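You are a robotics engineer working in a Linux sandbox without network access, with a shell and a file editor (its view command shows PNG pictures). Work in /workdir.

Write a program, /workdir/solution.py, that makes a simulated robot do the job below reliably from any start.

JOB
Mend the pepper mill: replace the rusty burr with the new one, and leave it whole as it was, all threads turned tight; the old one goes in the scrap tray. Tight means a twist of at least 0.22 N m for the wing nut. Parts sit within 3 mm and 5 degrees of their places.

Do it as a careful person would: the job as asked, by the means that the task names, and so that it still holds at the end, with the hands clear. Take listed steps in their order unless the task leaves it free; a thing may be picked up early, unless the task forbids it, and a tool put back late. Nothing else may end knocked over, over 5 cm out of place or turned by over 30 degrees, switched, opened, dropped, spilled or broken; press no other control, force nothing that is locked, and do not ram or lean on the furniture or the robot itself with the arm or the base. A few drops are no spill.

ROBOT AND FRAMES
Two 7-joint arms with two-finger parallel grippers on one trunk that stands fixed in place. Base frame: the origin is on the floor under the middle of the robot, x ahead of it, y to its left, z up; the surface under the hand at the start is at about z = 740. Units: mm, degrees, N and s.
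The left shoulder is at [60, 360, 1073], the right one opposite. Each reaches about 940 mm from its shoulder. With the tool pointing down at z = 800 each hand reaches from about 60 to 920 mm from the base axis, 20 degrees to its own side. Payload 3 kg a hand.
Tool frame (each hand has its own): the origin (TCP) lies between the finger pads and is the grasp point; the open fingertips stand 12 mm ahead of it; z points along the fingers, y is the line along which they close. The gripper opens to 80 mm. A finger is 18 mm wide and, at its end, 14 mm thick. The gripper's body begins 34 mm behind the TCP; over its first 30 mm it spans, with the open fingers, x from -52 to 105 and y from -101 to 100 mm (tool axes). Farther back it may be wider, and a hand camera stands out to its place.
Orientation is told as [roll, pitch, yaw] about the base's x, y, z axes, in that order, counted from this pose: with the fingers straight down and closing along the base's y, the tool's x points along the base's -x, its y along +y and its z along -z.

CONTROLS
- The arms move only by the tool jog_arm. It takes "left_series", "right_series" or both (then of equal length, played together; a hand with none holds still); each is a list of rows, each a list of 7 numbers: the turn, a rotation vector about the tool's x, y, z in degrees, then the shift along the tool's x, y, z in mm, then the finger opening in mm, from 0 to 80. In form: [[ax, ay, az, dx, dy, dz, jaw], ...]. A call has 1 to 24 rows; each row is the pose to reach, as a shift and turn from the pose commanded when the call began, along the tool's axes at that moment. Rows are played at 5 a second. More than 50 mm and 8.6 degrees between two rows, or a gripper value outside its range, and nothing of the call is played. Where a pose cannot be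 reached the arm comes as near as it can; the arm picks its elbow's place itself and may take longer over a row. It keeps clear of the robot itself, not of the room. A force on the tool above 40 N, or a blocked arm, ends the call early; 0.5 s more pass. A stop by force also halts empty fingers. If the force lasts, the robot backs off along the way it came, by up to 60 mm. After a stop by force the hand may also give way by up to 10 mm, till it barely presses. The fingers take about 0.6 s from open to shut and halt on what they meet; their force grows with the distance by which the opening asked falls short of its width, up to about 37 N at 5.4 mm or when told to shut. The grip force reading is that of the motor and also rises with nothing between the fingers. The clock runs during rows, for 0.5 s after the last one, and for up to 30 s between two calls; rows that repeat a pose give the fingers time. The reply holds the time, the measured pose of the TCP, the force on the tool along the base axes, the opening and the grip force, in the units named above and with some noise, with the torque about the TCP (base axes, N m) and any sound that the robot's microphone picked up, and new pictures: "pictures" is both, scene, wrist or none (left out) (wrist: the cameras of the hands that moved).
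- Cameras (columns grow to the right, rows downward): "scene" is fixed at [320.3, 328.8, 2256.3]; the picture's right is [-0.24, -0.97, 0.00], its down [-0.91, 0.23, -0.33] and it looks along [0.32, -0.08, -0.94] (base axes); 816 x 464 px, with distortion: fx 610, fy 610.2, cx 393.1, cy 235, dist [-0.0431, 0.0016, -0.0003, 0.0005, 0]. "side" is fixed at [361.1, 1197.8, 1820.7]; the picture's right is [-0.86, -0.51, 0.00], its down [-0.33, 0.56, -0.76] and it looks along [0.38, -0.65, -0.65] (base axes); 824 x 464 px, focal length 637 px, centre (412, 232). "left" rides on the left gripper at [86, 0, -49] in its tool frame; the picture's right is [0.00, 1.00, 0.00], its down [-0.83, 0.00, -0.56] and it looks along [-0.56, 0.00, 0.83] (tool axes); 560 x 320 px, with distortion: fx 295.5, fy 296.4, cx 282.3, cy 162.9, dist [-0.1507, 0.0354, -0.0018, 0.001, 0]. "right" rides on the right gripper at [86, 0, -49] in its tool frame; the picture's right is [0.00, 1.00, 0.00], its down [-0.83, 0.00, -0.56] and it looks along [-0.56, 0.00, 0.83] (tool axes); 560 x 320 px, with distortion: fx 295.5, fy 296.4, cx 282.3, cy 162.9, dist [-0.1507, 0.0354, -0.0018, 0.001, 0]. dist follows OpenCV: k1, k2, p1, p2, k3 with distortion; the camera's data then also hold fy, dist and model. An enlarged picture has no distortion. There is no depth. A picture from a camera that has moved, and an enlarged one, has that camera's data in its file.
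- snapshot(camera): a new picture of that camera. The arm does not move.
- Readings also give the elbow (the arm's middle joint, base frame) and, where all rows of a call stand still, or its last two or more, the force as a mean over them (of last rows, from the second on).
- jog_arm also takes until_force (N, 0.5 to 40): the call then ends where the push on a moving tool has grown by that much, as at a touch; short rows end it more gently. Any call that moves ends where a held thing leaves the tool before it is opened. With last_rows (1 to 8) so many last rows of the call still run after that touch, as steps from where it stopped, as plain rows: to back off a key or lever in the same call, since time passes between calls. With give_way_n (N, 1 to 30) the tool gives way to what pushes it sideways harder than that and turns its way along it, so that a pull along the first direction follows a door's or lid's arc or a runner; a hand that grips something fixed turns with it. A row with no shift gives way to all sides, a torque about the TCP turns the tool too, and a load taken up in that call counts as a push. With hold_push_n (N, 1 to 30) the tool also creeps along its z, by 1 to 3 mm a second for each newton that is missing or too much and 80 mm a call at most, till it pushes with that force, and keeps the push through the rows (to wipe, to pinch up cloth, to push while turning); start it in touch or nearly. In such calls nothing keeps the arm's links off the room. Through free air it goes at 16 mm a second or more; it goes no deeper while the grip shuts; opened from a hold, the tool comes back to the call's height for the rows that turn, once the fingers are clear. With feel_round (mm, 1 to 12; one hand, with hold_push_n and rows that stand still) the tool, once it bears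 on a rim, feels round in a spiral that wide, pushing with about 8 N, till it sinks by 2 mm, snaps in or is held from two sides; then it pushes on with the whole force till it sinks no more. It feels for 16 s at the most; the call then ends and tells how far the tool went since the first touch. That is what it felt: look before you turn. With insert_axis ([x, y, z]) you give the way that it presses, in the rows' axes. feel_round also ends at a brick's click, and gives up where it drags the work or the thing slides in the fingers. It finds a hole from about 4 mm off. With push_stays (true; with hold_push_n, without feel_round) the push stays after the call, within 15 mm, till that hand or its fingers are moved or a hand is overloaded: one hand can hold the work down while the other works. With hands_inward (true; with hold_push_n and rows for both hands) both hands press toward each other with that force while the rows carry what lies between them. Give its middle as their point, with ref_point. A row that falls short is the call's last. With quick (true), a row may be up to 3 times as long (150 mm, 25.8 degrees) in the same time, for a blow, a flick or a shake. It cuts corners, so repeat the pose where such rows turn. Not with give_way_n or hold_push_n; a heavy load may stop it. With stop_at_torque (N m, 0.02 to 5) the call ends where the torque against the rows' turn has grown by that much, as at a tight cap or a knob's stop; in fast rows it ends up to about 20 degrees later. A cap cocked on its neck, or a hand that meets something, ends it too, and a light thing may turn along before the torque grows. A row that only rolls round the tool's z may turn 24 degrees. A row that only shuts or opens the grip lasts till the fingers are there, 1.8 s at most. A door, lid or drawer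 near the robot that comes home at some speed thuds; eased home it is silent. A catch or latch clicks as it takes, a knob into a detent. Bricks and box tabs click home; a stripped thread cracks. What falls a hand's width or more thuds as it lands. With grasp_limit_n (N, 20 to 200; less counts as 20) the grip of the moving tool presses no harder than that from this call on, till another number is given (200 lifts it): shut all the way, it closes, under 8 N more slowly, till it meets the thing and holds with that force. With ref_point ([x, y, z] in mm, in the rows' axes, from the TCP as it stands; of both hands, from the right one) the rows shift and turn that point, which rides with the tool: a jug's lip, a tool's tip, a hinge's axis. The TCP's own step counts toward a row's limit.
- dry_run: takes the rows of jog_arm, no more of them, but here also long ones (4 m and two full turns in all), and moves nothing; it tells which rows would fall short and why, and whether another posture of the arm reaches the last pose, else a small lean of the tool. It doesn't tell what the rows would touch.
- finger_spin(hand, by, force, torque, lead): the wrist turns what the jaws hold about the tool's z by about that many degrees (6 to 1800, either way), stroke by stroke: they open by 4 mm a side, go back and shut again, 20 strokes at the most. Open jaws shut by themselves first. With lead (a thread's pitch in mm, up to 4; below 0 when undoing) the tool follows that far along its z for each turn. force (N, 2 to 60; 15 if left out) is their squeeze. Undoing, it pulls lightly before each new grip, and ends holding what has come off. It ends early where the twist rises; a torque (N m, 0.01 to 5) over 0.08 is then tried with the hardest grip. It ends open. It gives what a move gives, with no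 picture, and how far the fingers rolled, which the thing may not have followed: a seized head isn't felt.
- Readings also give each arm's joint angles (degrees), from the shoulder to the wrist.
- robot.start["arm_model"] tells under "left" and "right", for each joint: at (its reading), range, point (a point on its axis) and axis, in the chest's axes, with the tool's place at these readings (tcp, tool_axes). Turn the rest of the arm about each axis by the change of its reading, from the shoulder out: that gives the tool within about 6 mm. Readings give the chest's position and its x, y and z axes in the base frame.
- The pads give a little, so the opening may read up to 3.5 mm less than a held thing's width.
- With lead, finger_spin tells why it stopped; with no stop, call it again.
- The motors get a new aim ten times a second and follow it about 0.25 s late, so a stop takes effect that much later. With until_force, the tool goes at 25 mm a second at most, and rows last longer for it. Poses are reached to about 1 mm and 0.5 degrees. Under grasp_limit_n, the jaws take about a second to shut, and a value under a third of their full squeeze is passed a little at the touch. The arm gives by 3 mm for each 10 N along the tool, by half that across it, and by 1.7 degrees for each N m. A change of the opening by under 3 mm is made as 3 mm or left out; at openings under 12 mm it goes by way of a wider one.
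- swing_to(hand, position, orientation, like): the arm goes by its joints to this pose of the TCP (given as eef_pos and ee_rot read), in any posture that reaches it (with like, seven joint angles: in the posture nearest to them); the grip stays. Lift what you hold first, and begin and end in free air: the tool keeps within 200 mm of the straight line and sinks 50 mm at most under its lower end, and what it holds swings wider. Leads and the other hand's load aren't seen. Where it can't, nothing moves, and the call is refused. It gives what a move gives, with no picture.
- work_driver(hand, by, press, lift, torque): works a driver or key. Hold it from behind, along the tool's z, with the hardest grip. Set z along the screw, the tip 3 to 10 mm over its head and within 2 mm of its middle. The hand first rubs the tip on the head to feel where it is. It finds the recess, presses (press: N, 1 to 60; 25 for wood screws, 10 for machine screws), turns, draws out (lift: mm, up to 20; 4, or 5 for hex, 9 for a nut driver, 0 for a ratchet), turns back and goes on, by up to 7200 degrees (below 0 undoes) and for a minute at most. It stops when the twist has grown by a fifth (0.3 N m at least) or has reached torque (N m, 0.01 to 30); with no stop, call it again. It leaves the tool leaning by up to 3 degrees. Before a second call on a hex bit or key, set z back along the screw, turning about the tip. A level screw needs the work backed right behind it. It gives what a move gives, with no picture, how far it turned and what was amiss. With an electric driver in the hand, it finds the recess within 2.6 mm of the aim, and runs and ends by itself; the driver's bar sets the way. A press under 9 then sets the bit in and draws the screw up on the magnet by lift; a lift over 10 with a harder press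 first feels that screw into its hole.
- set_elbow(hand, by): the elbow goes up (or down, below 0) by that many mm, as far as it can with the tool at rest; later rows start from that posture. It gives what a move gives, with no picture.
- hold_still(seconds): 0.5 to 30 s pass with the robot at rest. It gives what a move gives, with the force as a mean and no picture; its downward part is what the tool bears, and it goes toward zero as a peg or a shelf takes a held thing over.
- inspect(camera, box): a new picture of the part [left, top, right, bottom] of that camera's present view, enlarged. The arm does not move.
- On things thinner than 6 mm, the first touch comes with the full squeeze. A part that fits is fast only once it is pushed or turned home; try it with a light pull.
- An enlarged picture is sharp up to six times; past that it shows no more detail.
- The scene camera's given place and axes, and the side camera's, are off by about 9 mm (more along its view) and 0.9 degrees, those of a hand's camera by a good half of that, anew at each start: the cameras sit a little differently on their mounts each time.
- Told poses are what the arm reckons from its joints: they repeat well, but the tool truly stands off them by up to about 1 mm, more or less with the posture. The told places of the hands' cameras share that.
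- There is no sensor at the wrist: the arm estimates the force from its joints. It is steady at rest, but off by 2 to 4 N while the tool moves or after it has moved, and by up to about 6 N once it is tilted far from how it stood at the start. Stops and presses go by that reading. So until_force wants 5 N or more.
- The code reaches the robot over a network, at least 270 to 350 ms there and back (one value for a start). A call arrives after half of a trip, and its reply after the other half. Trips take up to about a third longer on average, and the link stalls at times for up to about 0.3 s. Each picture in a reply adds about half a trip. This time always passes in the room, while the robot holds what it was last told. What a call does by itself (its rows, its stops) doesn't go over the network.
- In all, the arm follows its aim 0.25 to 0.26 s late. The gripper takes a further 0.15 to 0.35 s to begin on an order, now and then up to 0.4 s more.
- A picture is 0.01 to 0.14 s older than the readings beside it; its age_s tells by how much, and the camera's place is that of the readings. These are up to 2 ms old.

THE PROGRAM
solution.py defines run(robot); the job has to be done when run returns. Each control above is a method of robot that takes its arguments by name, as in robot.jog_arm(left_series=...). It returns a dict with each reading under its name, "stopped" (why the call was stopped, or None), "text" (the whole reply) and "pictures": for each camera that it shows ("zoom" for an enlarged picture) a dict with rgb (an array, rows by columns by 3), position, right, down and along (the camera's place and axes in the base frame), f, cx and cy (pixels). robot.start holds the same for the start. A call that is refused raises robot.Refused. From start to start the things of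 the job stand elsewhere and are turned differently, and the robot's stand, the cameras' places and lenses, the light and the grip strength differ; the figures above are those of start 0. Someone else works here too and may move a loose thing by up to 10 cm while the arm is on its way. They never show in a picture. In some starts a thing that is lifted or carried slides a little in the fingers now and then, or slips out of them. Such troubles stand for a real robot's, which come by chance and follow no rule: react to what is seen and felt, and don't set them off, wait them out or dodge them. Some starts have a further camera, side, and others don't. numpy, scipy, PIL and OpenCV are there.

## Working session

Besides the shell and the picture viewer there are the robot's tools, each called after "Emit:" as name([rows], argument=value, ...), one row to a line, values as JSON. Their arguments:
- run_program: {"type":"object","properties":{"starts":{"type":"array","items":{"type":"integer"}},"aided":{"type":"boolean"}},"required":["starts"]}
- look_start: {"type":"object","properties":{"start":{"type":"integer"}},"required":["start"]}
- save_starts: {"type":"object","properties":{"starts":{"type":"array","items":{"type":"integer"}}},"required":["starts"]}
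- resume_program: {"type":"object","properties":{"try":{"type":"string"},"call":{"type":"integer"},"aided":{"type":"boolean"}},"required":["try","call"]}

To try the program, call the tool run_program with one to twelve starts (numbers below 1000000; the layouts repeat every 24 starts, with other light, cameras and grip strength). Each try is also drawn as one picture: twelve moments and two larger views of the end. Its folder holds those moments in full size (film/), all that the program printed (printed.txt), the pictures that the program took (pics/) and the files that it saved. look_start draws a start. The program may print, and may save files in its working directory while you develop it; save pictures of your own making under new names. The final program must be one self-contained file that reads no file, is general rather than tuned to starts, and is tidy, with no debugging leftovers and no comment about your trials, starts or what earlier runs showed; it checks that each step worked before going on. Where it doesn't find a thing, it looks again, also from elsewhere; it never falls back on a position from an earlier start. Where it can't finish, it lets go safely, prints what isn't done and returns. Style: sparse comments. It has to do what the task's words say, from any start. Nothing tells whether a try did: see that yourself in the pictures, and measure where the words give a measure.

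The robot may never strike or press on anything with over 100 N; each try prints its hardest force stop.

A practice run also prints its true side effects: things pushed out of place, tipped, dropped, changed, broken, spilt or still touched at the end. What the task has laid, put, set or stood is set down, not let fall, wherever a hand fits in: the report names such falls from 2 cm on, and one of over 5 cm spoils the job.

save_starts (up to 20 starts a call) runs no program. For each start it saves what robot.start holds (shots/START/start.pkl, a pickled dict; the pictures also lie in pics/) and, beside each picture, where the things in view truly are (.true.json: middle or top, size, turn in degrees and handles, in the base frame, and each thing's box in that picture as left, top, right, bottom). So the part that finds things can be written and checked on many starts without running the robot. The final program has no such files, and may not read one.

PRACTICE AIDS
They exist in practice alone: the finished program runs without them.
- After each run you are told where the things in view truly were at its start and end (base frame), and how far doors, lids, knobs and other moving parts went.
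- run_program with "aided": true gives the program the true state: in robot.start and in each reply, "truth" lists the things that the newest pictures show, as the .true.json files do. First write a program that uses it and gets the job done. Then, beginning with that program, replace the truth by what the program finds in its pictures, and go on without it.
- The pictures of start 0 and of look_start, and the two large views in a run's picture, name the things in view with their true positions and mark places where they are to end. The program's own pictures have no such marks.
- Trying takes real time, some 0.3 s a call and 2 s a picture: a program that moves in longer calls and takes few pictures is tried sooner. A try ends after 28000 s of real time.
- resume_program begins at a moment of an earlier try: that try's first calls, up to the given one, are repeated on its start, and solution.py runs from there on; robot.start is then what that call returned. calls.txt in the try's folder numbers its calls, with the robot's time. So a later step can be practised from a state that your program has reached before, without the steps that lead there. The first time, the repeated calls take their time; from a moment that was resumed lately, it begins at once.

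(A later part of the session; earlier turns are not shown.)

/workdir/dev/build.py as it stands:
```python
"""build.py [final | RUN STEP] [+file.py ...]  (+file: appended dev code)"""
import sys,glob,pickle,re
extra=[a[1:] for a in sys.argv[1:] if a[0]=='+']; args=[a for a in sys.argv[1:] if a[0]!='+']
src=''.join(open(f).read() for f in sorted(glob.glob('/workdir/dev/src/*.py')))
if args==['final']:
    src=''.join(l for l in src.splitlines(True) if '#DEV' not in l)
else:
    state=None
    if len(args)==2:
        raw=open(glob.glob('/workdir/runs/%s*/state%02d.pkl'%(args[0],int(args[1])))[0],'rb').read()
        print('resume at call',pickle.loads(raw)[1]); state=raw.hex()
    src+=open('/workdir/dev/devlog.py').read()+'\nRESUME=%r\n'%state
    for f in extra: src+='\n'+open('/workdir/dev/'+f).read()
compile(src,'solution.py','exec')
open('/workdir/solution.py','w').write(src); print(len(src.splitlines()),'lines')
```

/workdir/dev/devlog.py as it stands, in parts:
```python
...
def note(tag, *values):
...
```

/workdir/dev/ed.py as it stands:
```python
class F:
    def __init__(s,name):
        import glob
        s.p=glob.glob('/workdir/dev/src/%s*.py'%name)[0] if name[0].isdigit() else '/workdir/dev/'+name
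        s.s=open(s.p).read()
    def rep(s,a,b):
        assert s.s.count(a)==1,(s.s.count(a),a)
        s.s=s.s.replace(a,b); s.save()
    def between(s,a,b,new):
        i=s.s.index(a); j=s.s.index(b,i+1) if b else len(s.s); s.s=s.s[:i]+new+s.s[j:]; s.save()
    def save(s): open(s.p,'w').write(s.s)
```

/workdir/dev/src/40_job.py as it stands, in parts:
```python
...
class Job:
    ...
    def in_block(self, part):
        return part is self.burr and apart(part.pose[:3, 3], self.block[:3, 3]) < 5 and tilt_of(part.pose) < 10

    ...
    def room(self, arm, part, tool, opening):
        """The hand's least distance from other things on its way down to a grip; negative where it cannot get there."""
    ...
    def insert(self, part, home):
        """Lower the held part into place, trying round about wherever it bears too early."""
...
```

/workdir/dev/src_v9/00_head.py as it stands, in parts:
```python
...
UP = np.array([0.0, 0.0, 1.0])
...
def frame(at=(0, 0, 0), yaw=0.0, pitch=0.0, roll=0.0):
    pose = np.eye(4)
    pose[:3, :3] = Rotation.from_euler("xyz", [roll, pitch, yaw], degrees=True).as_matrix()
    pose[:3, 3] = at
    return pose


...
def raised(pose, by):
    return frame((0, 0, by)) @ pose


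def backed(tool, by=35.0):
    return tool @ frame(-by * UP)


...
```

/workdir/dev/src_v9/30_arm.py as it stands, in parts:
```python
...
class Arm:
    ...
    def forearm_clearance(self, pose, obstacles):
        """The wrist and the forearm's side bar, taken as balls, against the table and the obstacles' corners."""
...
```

```bash
cd /workdir; awk '$1>=276 && $1<=432' runs/056_start17/log.txt | cut -c1-230 | grep -v "way " | head -70; awk '($1>=284 && $1<=296) || ($1>=318 && $1<=343) || ($1>=370 && $1<=382)' runs/056_start17/trace.txt | cut -c1-220
```

```text
 276  724.6       truth burr (800.0, 120.0, 861.0) -55.00 0 (793.0, 929.0)
 278  729.4 seated new burr [799.3 120.3 791.8 | 0.1 -0.2 -10.0] 0.73 [0.1 -0.1 -3.4 | 0.1 -0.2 0.1]
 278  729.4 ===== 9 put on the hopper
 278  729.4 grip hopper T[808.1 356.6 806.2 | 0.1 -0.2 -75.1] -inf
 278  729.4 rearrange hopper T[808.1 356.6 806.2 | 0.1 -0.2 -75.1] left T[808.2 356.5 794.2 | -0.3 -52.0 55.1] 56 T[0.0 -0.0 -0.0 | -0.0 60.0 -0.0]
 280  734.0 place for hopper [730.6 412.7 768.0 | -62.1 36.6 29.9]
 282  740.1 sighted hopper T[808.6 356.3 804.4 | 0.7 1.0 -75.9] 0.78 T[808.1 356.6 806.2 | 0.1 -0.2 -75.1]
 286  748.3 clasp hopper 55.60 T[808.9 356.6 796.4 | 0.2 -53.2 53.8] T[808.7 356.5 796.1 | 0.5 -53.3 53.8]
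 292  764.3       truth green hopper (724.0, 444.0, 818.0) 145.00 70 (753.0, 884.0)
 292  764.3 hold hopper [-4.2 0.1 -5.5 | 41.7 -29.2 118.8] 0.98 [-6.9 -0.1 -0.9 | -65.2 37.3 -74.5] [-7.4 0.1 -2.8 | -61.9 36.5 -72.5]
 293  767.0 STOP stopped in row 1 (left hand): the arm was blocked (hand on something outside); the commanded pose is now the measured one
 299  782.1       truth green hopper (810.0, 358.0, 813.0) 36.00 179 (780.0, 847.0)
 299  782.1 hold hopper [-4.9 0.2 -5.4 | 41.3 -29.3 119.9] 0.56 T[1.1 -0.2 7.2 | 0.7 1.7 49.4] T[1.5 0.5 7.1 | 0.9 1.2 50.2]
 302  787.5 set down hopper 7.54
 307  797.8       truth green hopper (812.0, 361.0, 777.0) 38.00 173 (739.0, 816.0)
 307  797.8       truth wing nut (855.0, 390.0, 751.0) -66.00 0 (740.0, 761.0)
 313  811.4 examine hopper T[807.4 357.6 810.5 | 7.8 -1.0 -53.1] 0.87 0.96 [809.9 359.  753. ] 172.13 741.06
 313  811.4 grip hopper T[807.4 357.6 811.7 | 7.8 -1.0 -53.1] -inf
 313  811.4 rearrange hopper T[807.4 357.6 811.7 | 7.8 -1.0 -53.1] left T[809.0 362.4 803.4 | 11.7 -55.4 -102.9] 56 T[-0.0 -0.0 -0.0 | 0.0 60.0 0.0]
 317  826.1 place for hopper [523.1 114.2 766.3 | 47.7 -41.4 -168.1]
 319  832.8 sighted hopper T[808.2 359.5 809.9 | 6.5 -2.0 -53.8] 0.80 T[807.4 357.6 811.7 | 7.8 -1.0 -53.1]
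 323  842.0 UNWIND T[679.4 360.7 1083.2 | -0.2 0.1 -0.2] [-121.2  -80.9   69.9   95.2   78.7  109.1  -40.1]
 331  863.5 clasp hopper 55.60 T[809.9 363.5 805.4 | 11.7 -57.2 -103.6] T[809.8 364.1 805.8 | 11.6 -57.1 -103.6]
 337  879.1       truth green hopper (534.0, 142.0, 808.0) -18.00 92 (743.0, 873.0)
 337  879.1       truth wing nut (855.0, 390.0, 750.0) -65.00 0 (740.0, 761.0)
 337  879.1       truth wing nut (660.0, 345.0, 750.0) 16.00 0 (740.0, 761.0)
 337  879.1 hold hopper [-2.5 -0.5 -2.0 | -19.8 20.5 -44.4] 0.94 T[-3.0 0.4 -1.2 | 87.1 49.2 -92.5] [-1.7 1.1 -6.4 | 47.7 -41.6 121.4]
 339  881.6       truth green hopper (534.0, 141.0, 828.0) -18.00 92 (763.0, 892.0)
 339  881.6 hold hopper [-2.3 -0.2 -2.0 | -19.4 20.0 -44.7] 0.96 T[-2.9 0.2 -1.0 | 86.5 48.6 -93.0] T[-2.8 0.6 -1.0 | 87.4 49.1 -92.5]
 340  886.1 STOP stopped in row 17 (left hand): the force on the tool passed its limit at 40 N (the readings are from after the stop); the commanded pose is now the measured one
 345  900.5       truth burr (807.0, 128.0, 864.0) -53.00 10 (793.0, 934.0)
 345  900.5       truth green hopper (812.0, 360.0, 818.0) 29.00 173 (780.0, 856.0)
 345  900.5 hold hopper [-2.6 0.4 -2.6 | -18.6 20.3 -44.6] 0.90 T[-1.2 -0.1 3.4 | 5.7 -2.0 -136.1] T[-1.1 -0.6 4.6 | 6.6 -2.4 -135.8]
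 348  906.8 set down hopper 0.80
 353  917.9       truth green hopper (812.0, 358.0, 777.0) 29.00 173 (739.0, 816.0)
 353  917.9       truth wing nut (855.0, 390.0, 751.0) -65.00 0 (740.0, 761.0)
 359  931.3 examine hopper T[808.6 355.2 811.1 | 1.9 -7.1 24.0] 0.87 0.96 [810.8 357.6 753. ] 172.61 741.95
 359  931.3 grip hopper T[808.6 355.2 811.4 | 1.9 -7.1 24.0] -inf
 359  931.3 rearrange hopper T[808.6 355.2 811.4 | 1.9 -7.1 24.0] left T[810.2 360.1 799.5 | 8.5 -51.7 -102.8] 56 T[-0.0 0.0 0.0 | -0.0 60.0 -0.0]
 361  941.7 place for hopper [710.3 413.3 767.0 | 59.3 26.4 177.8]
 364  949.7 sighted hopper T[809.7 356.7 810.9 | 1.7 -6.8 24.2] 0.78 T[808.6 355.2 811.4 | 1.9 -7.1 24.0]
 370  961.0 clasp hopper 54.90 T[810.9 361.9 799.4 | 8.3 -52.3 -102.7] T[811.3 361.6 798.9 | 8.2 -52.1 -102.4]
 375  976.0       truth green hopper (704.0, 442.0, 820.0) -5.00 62 (749.0, 892.0)
 375  976.0 hold hopper [-11.0 0.5 -3.0 | -53.3 -25.5 -107.7] 0.88 [-8.1 -0.5 -8.1 | 59.0 26.7 75.0] [-9.6 0.1 -9.7 | 59.1 26.2 75.3]
 378  982.1 set down hopper -1.05
 380  985.7 STOP stopped in row 5 (left hand): the arm was blocked; the commanded pose is now the measured one
 383  993.0       truth green hopper (702.0, 449.0, 777.0) 0.00 70 (706.0, 848.0)
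 389 1006.5 examine hopper [708.2 418.6 769.0 | -22.5 68.4 78.3] 0.90 0.89 [712.  454.7 752.9] 70.15 742.68
 389 1006.5 grip hopper [708.2 418.6 768.5 | -22.5 68.4 78.3] 30.00
 389 1006.5 rearrange hopper [708.2 418.6 768.5 | -22.5 68.4 78.3] left T[740.0 477.4 794.8 | -1.0 23.5 80.2] 7.00 T[-1.0 -44.2 56.6 | 27.2 -41.6 -18.9]
 391 1014.8 place for hopper [759.3 305.4 742.2 | 0.0 0.0 -70.6]
 393 1020.9 sighted hopper [708.3 419.9 767.7 | -21.2 67.9 79.5] 0.95 [708.2 418.6 768.5 | -22.5 68.4 78.3]
 399 1032.0 clasp hopper 7.00 T[740.8 478.7 794.4 | -0.5 22.7 80.5] T[740.1 478.4 794.6 | -0.5 22.9 80.5]
 405 1051.0       truth green hopper (761.0, 304.0, 815.0) 174.00 3 (779.0, 850.0)
 405 1051.0 hold hopper T[47.5 26.2 49.6 | 17.2 44.7 1.0] 0.68 [14.0 -46.1 -55.5 | 3.6 -0.3 -161.7] [12.9 -42.5 -56.1 | 0.1 -0.2 -160.9]
 408 1057.4 set down hopper -1.23
 413 1068.8       truth green hopper (759.0, 305.0, 772.0) 175.00 0 (740.0, 804.0)
 419 1082.3 examine hopper [757.7 304.6 743.4 | 0.2 -0.3 -170.0] 0.88 0.90 [777.4 302.4 752.8] 0.39 743.20
 419 1082.3 grip hopper [757.7 304.6 742.2 | 0.0 0.0 -80.0] 21.48
 421 1091.5 sighted hopper [758.4 306.6 742.2 | 0.0 0.0 -80.0] 0.29 [757.7 304.6 742.2 | 0.0 0.0 -80.0]
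 430 1112.7 examine hopper [757.7 304.8 743.6 | -0.4 -0.0 -83.4] 0.88 0.89 [778.3 302.6 752.8] 0.37 743.38
 430 1112.7 grip hopper [757.7 304.8 742.2 | 0.0 0.0 -83.4] 19.94
 430 1112.7 grip wing nut [659.7 346.6 742.2 | 0.0 0.0 16.2] 6.34
 430 1112.7 rearrange wing nut [659.7 346.6 742.2 | 0.0 0.0 16.2] left T[659.7 346.6 755.5 | 0.0 0.0 16.2] 16.00 T[0.0 0.0 13.3 | 0.0 0.0 0.0]
 432 1148.0 place for wing nut [739.3 510.4 742.2 | 0.0 0.0 -72.5]
284 745.3 jog_arm l [808.2, 356.3, 796.3] [0.3, -53.2, 53.8] F[-1.3, 0.2, 4.2] T[-0.28, 0.0, -0.24] gap 71.8  J[-122, -88, 115, 90, 37, 22, 63]
285 746.6 jog_arm l [808.9, 356.8, 796.4] [0.3, -53.2, 53.8] F[-1.1, -0.3, 3.6] T[-0.18, -0.08, -0.2] gap 71.8  J[-123, -88, 115, 90, 37, 22, 63]
286 748.3 jog_arm l [808.9, 356.6, 796.4] [0.2, -53.2, 53.8] F[-0.8, -0.5, 3.4] T[-0.08, -0.06, -0.16] gap 55.6  J[-123, -88, 115, 90, 37, 22, 63]
287 750.0 jog_arm l [808.8, 356.2, 820.7] [0.2, -53.1, 53.8] F[-1.3, 0.3, -2.5] T[-0.22, -0.07, -0.25] gap 55.6  J[-122, -86, 114, 92, 36, 23, 61]
288 755.0 jog_arm l [782.6, 378.1, 896.1] [0.2, -15.3, 10.2] F[0.2, 0.7, -4.6] T[-0.01, -0.04, -0.1] gap 55.6  J[-143, -46, 136, 96, 43, 39, -15]
289 758.8 jog_arm l [761.1, 394.8, 893.6] [-0.2, 14.8, -25.1] F[-0.6, -1.5, -4.7] T[0.09, -0.23, -0.12] gap 55.6  J[-150, -59, 130, 70, 34, 80, -43]
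290 761.7 jog_arm l [729.1, 419.4, 875.3] [0.2, 60.0, -77.4] F[-3.0, -0.6, -2.1] T[-0.39, -0.5, -0.33] gap 55.6  J[-132, -70, 121, 82, -2, 70, -71]
291 763.2 jog_arm l [728.5, 421.1, 810.0] [0.1, 60.2, -77.8] F[-3.1, -0.4, -4.4] T[-0.2, -0.41, -0.28] gap 55.6  J[-134, -76, 124, 79, 0, 67, -68]
292 764.3 jog_arm l [728.6, 420.9, 809.8] [0.1, 60.1, -77.8] F[-3.4, -0.1, -4.6] T[-0.22, -0.42, -0.3] gap 55.6  J[-134, -76, 124, 79, 0, 67, -68]
293 767.0 jog_arm l [722.6, 423.4, 803.7] [1.2, 61.4, -76.6] F[-3.7, 0.1, -4.1] T[-0.27, -0.44, -0.39] gap 55.6 stopped in row 1 (left hand): the arm was blocked (hand on something outside); the commanded pose is now the
294 768.6 jog_arm l [723.0, 422.9, 833.5] [1.2, 61.5, -76.6] F[-4.3, 0.0, -4.6] T[-0.24, -0.49, -0.46] gap 55.6  J[-132, -75, 122, 82, -1, 68, -68]
295 773.8 jog_arm l [768.7, 388.4, 897.8] [0.7, 1.6, -6.9] F[-1.6, -0.2, -5.0] T[-0.02, -0.17, -0.07] gap 55.6  J[-144, -55, 127, 83, 45, 66, -31]
296 778.4 jog_arm l [798.0, 365.8, 882.5] [0.2, -35.4, 36.3] F[-1.1, -0.1, -2.3] T[-0.06, 0.01, -0.13] gap 55.6  J[-125, -67, 118, 98, 61, 26, 11]
318 831.8 jog_arm l [807.3, 390.3, 846.9] [11.5, -55.8, -102.7] F[6.5, 1.5, -0.1] T[0.01, 0.28, -0.54] gap 72.5  J[-164, -97, 90, 57, 144, 119, -126]
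319 832.8 jog_arm l [807.3, 390.2, 847.2] [11.5, -55.8, -102.7] F[6.5, 1.4, 0.0] T[0.03, 0.28, -0.54] gap 72.5  J[-164, -97, 90, 57, 143, 119, -126]
320 834.1 jog_arm l [807.2, 390.4, 844.6] [11.5, -55.7, -102.7] F[6.3, 0.9, 0.2] T[0.07, 0.23, -0.55] gap 72.5  J[-164, -99, 88, 57, 146, 120, -125]
321 835.4 jog_arm l [807.3, 390.6, 843.5] [11.5, -55.7, -102.7] F[5.9, 1.5, 0.3] T[0.02, 0.27, -0.57] gap 72.5  J[-164, -99, 88, 57, 146, 120, -125]
322 837.5 jog_arm l [806.3, 390.6, 1037.0] [11.5, -55.6, -102.6] F[5.1, 0.1, -0.3] T[0.09, 0.23, -0.37] gap 72.5  J[-164, -81, 89, 58, 135, 127, -118]
323 842.0 jog_arm l [679.4, 360.7, 1083.2] [-0.2, 0.1, -0.2] F[0.9, -0.7, 0.3] T[0.14, 0.08, -0.08] gap 72.5  J[-121, -81, 70, 95, 79, 109, -40]
324 846.5 swing_to l [679.4, 360.2, 1082.9] [0.1, 0.2, -0.1] F[0.4, -0.2, 4.0] T[-0.06, -0.04, 0.02] gap 72.5  J[2, 12, -2, 101, 0, 67, 0]
325 851.2 jog_arm l [810.7, 393.9, 1030.2] [11.7, -57.2, -103.7] F[5.5, 2.5, -0.4] T[-0.15, 0.27, -0.52] gap 72.5  J[-26, 55, 20, 53, 40, 89, -116]
326 853.2 jog_arm l [809.4, 393.4, 825.4] [11.8, -57.3, -103.8] F[6.4, 0.6, 0.8] T[0.05, 0.28, -0.59] gap 72.5  J[-24, 72, 19, 50, 37, 80, -126]
327 857.4 jog_arm l [810.6, 364.8, 805.7] [12.1, -56.7, -104.0] F[6.8, 1.8, -0.7] T[-0.19, 0.39, -0.72] gap 72.5  J[-23, 73, 20, 53, 38, 76, -127]
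328 858.6 jog_arm l [809.9, 363.9, 805.2] [11.7, -57.2, -103.6] F[7.6, 2.0, -0.3] T[-0.05, 0.35, -0.68] gap 72.5  J[-23, 73, 20, 53, 38, 76, -127]
329 860.0 jog_arm l [809.8, 363.7, 806.5] [10.9, -57.0, -102.9] F[6.5, 1.7, -1.1] T[-0.18, 0.33, -0.6] gap 72.5  J[-22, 73, 20, 53, 38, 76, -127]
330 861.3 jog_arm l [809.8, 363.5, 805.3] [11.7, -57.2, -103.6] F[6.8, 1.5, -0.7] T[-0.04, 0.33, -0.61] gap 72.5  J[-23, 73, 20, 53, 38, 76, -127]
331 863.5 jog_arm l [809.9, 363.5, 805.4] [11.7, -57.2, -103.6] F[7.0, 1.6, -1.1] T[-0.06, 0.34, -0.57] gap 55.6  J[-23, 73, 20, 53, 38, 76, -127]
332 865.2 jog_arm l [809.8, 364.4, 829.1] [11.6, -57.2, -103.5] F[5.5, 1.8, -6.9] T[-0.18, 0.24, -0.5] gap 55.6  J[-23, 69, 20, 56, 38, 76, -126]
333 870.1 jog_arm l [714.4, 281.4, 903.1] [7.9, -18.2, -105.8] F[3.5, 0.1, -3.2] T[0.03, 0.38, -0.19] gap 55.6  J[-5, 30, 9, 105, 22, 44, -117]
334 875.0 jog_arm l [543.8, 130.9, 877.3] [1.2, 52.3, -108.4] F[-1.5, 0.6, -2.7] T[-0.32, -0.06, -0.09] gap 54.7  J[51, 27, -13, 117, -47, 67, -38]
335 876.5 jog_arm l [525.0, 115.8, 873.8] [-0.4, 60.2, -109.1] F[-1.9, -0.2, -1.1] T[-0.38, -0.09, -0.22] gap 54.9  J[55, 31, -12, 114, -48, 76, -35]
336 877.9 jog_arm l [523.9, 115.5, 811.9] [-0.4, 59.9, -109.5] F[-1.5, 0.1, -1.6] T[-0.44, -0.05, -0.14] gap 54.9  J[54, 38, -11, 112, -48, 71, -32]
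337 879.1 jog_arm l [524.1, 115.6, 812.2] [-0.4, 59.9, -109.5] F[-1.4, 0.2, -1.5] T[-0.45, -0.04, -0.13] gap 54.9  J[54, 38, -11, 112, -48, 71, -32]
338 880.5 jog_arm l [524.2, 115.0, 831.8] [-0.2, 60.1, -109.3] F[-3.0, 0.0, -2.0] T[-0.24, -0.22, -0.36] gap 54.9  J[54, 36, -11, 113, -48, 73, -33]
339 881.6 jog_arm l [524.3, 114.7, 831.6] [-0.1, 60.1, -109.2] F[-2.9, 0.0, -1.9] T[-0.27, -0.19, -0.34] gap 54.9  J[54, 36, -11, 113, -48, 73, -32]
340 886.1 jog_arm l [524.5, 115.0, 817.7] [-49.7, 68.9, -43.8] F[-0.2, -0.7, -8.0] T[-0.2, -0.09, -0.01] gap 54.9 stopped in row 17 (left hand): the force on the tool passed its limit at 40 N (the readings are from after
341 887.9 jog_arm l [524.1, 115.0, 847.9] [-50.5, 68.7, -44.6] F[1.2, 0.2, -8.4] T[-0.13, -0.09, 0.02] gap 54.9  J[23, 62, -11, 67, 34, 126, 1]
342 891.2 jog_arm l [562.2, 147.1, 931.7] [-43.3, 56.4, -52.0] F[-1.3, -0.2, -6.5] T[-0.21, -0.25, 0.04] gap 54.9  J[22, 56, -9, 60, 20, 130, -13]
343 897.4 jog_arm l [808.4, 360.3, 880.2] [6.3, -24.2, -97.8] F[1.9, 1.1, -3.1] T[-0.02, 0.19, -0.07] gap 54.9  J[-10, 49, 7, 75, 24, 58, -115]
370 961.0 jog_arm l [810.9, 361.9, 799.4] [8.3, -52.3, -102.7] F[6.6, 0.9, -0.2] T[-0.08, 0.41, -0.52] gap 54.9  J[-19, 72, 14, 50, 38, 77, -126]
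371 962.7 jog_arm l [811.3, 361.8, 824.0] [8.2, -52.3, -102.7] F[5.0, 1.3, -5.8] T[-0.18, 0.38, -0.42] gap 54.9  J[-19, 69, 15, 53, 38, 77, -126]
372 968.4 jog_arm l [776.6, 381.4, 896.6] [5.6, -14.8, -94.2] F[1.0, -0.8, -3.6] T[0.14, 0.15, -0.17] gap 54.9  J[-3, 39, -2, 88, 22, 51, -112]
373 973.5 jog_arm l [708.5, 422.2, 877.7] [0.2, 60.1, -77.1] F[-2.9, -1.1, -3.6] T[-0.32, -0.4, -0.29] gap 54.9  J[37, 54, -38, 87, -27, 72, -56]
374 975.0 jog_arm l [708.0, 422.3, 815.0] [-0.3, 60.2, -78.0] F[-4.5, -1.2, -2.8] T[-0.39, -0.62, -0.43] gap 54.9  J[35, 61, -36, 85, -26, 69, -54]
375 976.0 jog_arm l [708.0, 422.8, 815.5] [-0.4, 60.1, -77.9] F[-4.5, -1.3, -3.1] T[-0.35, -0.62, -0.48] gap 54.9  J[35, 60, -36, 85, -26, 69, -54]
376 977.3 jog_arm l [708.4, 420.9, 795.2] [-1.2, 59.7, -78.1] F[-4.3, 0.1, -3.6] T[-0.33, -0.45, -0.36] gap 54.9  J[34, 63, -35, 83, -25, 69, -54]
377 980.6 jog_arm l [707.9, 421.0, 774.0] [-1.1, 60.2, -78.0] F[-3.3, -1.1, -0.6] T[-0.47, -0.39, -0.26] gap 54.9 stopped in row 12 (left hand): the force on the tool changed by as much as was asked; the commanded pose n
378 982.1 jog_arm l [707.7, 420.9, 774.0] [-1.2, 60.2, -78.1] F[-3.5, -1.0, -0.5] T[-0.5, -0.35, -0.3] gap 54.9 stopped in row 3 (left hand): the force on the tool changed by as much as was asked; the commanded pose now 
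379 983.8 jog_arm l [707.8, 421.1, 774.1] [-1.3, 60.0, -78.1] F[-3.2, -1.0, 2.9] T[-0.38, -0.34, -0.3] gap 68.9  J[33, 66, -34, 81, -24, 69, -53]
380 985.7 jog_arm l [711.6, 400.9, 785.5] [-1.3, 60.0, -78.1] F[-2.2, -0.1, 0.2] T[-0.09, -0.33, -0.26] gap 68.9 stopped in row 5 (left hand): the arm was blocked; the commanded pose is now the measured one J[34, 65, -33
381 986.8 jog_arm l [711.3, 401.5, 809.7] [-1.3, 59.9, -78.2] F[-3.8, -1.3, 1.2] T[-0.1, -0.38, -0.38] gap 68.9  J[35, 62, -34, 81, -25, 72, -54]
382 992.0 jog_arm l [633.3, 436.6, 1080.2] [-0.1, 15.1, 7.6] F[-0.8, -2.5, -0.6] T[0.23, -0.17, -0.09] gap 68.9  J[34, 20, -48, 96, 13, 86, -10]
```

```bash
cd /workdir; export OMP_NUM_THREADS=1 OPENBLAS_NUM_THREADS=1; python dev/t_room.py > /tmp/room_before.txt 2>&1; python - <<'E'
import sys; sys.path.insert(0,'dev')
from ed import F
f=F('00')
f.rep('''def yaw_of(pose):''','''def points_down(tool):
    return abs(tool[2, 1]) < 0.55 and tool[2, 2] < -0.45


def yaw_of(pose):''')
f=F('40')
f.rep("for tool in sorted([tool for tool in tools if abs(tool[2, 1]) < 0.55 and tool[2, 2] < -0.45], key=awkward):","for tool in sorted(filter(points_down, tools), key=awkward):")
f.rep("if not swung or self.room(arm, part, raised(better, 3), arm.gap) > 0:","if not swung or points_down(better) and self.room(arm, part, raised(better, 3), arm.gap) > 0:")
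f.rep("                   arm.forearm_clearance(tool, known))","                   arm.forearm_clearance(tool, known), arm.forearm_clearance(backed(tool), known))")
E
python dev/t_room.py > /tmp/room_after.txt 2>&1; diff <(sed 's/[0-9.]*s$//' /tmp/room_before.txt) <(sed 's/[0-9.]*s$//' /tmp/room_after.txt); tail -22 /tmp/room_after.txt | cut -c1-150
cat > dev/inject_slide.py <<'E'
# DEV: grip the new burr higher than the program believes, which is like a slide
import time as _time
_slide = float(np.random.default_rng(int(_time.time() * 1000) % 2 ** 31).choice([0, 8, 13, 17, 22]))
_grasp = Job.grasp


def _slid(self, part, arm, grip, widths, opening):
    by = _slide * self.in_block(part)
    held = _grasp(self, part, arm, raised(grip, by), widths, opening)
    if held and by:
        note("INJECT slide", by)
        part.hold = part.hold @ frame(by * UP)
    return held


Job.grasp = _slid
E
python dev/build.py +inject_slide.py
```

```text
new burr    room   30.0 tool [660.  20. 849.] [ -0. -25. -20.] [191.   7.] 0.02s
   at mill: new burr    room   12.9 tool [800. 120. 897.] [  0. -25. -10.] [107.  22.] 0.02s
new burr    room   30.0 tool [700. -30. 849.] [ -0. -25. -20.] [131.  15.] 0.02s
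   at mill: new burr    room   12.9 tool [800. 120. 897.] [  0. -25. -10.] [107.  22.] 0.02s
new burr    room   30.0 tool [650.  64. 849.] [  0. -25. -15.] [219.   4.] 0.02s
   at mill: new burr    room   12.9 tool [800. 120. 897.] [  0. -25. -10.] [107.  22.] 0.02s
new burr    room   12.9 tool [800. 120. 897.] [  0. -25. -10.] [107.  22.] 0.02s
new burr    room   13.0 tool [800. 120. 890.] [  0. -45.   0.] [138.  -6.] 0.06s
new burr    room   12.2 tool [795.8 120.  869.5] [  0. -50.   0.] [142. -15.] 0.06s
hopper      room    5.9 tool [755.8 121.  864.6] [  27.  -42. -109.] [142.   9.] 0.02s
bridge      room    2.0 tool [800. 120. 897.] [  0.   0. -90.] [28. 66.] 0.01s
crank       room   16.5 tool [800.  120.  924.5] [   0.    0. -210.] [27. 68.] 0.01s
716 -80 rusty burr  room   13.1 tool [797.4 119.8 857.5] [ -0. -60.   5.] [36. -6.] 0.22s
636 64 rusty burr  room    7.2 tool [797.4 120.5 857.5] [ -0. -60. -10.] [20.  8.] 0.30s
788 -80 rusty burr  room   13.1 tool [797.4 119.8 857.5] [ -0. -60.   5.] [36. -6.] 0.24s
636 -80 rusty burr  room   13.1 tool [797.4 119.8 857.5] [ -0. -60.   5.] [36. -6.] 0.24s
660 20 rusty burr  room   12.1 tool [797.4 119.8 857.5] [ -0. -60.   5.] [36. -6.] 0.22s
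700 -30 rusty burr  room   13.1 tool [797.4 119.8 857.5] [ -0. -60.   5.] [36. -6.] 0.23s
650 64 rusty burr  room   13.1 tool [797.4 120.2 857.5] [ -0. -60.  -5.] [27.  2.] 0.26s
637 -27 rusty burr  room   13.1 tool [797.4 119.8 857.5] [ -0. -60.   5.] [36. -6.] 0.23s
680 64 rusty burr  room    9.8 tool [797.4 120.2 857.5] [ -0. -60.  -5.] [27.  2.] 0.31s
640 30 rusty burr  room   13.1 tool [797.4 120.2 857.5] [ -0. -60.  -5.] [27.  2.] 0.26s
1867 lines
```

```bash
cd /workdir && ls dev dev/src && wc -l solution.py dev/src/*
```

```text
dev:
bare.py
bench.py
bench_few.py
bench_mk.py
bench_run.py
brief.py
build.py
cal0.py
cal1.py
cal2.py
cal3.py
cal4.py
colstat.py
confuse.py
depth.py
depthstat.py
devlog.py
dims.py
dropstat.py
ed.py
exp022.py
expA.py
expB.py
exp_hop.py
exstat.py
fix0.npy
inject.py
inject_mill.py
inject_slide.py
lib.py
lint.py
mont.py
over.py
rearrstat.py
script.py
script.txt
seat.py
seatstat.py
slides.py
slipstat.py
spin.py
src
src_v1
src_v2
src_v3
src_v4
src_v5
src_v6
src_v7
src_v8
src_v9
t_cal.py
t_dry.py
t_find.py
t_loc.py
t_mask.py
t_mill.py
t_plate.py
t_rearr.py
t_room.py
t_sight.py
t_way.py
twstat.py
undo.py
undostat.py
viz.py
x1.py
x5.py

dev/src:
00_head.py
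10_shapes.py
20_vision.py
30_arm.py
40_job.py
  1867 solution.py
    89 dev/src/00_head.py
   139 dev/src/10_shapes.py
   384 dev/src/20_vision.py
   217 dev/src/30_arm.py
   933 dev/src/40_job.py
  3629 total
```

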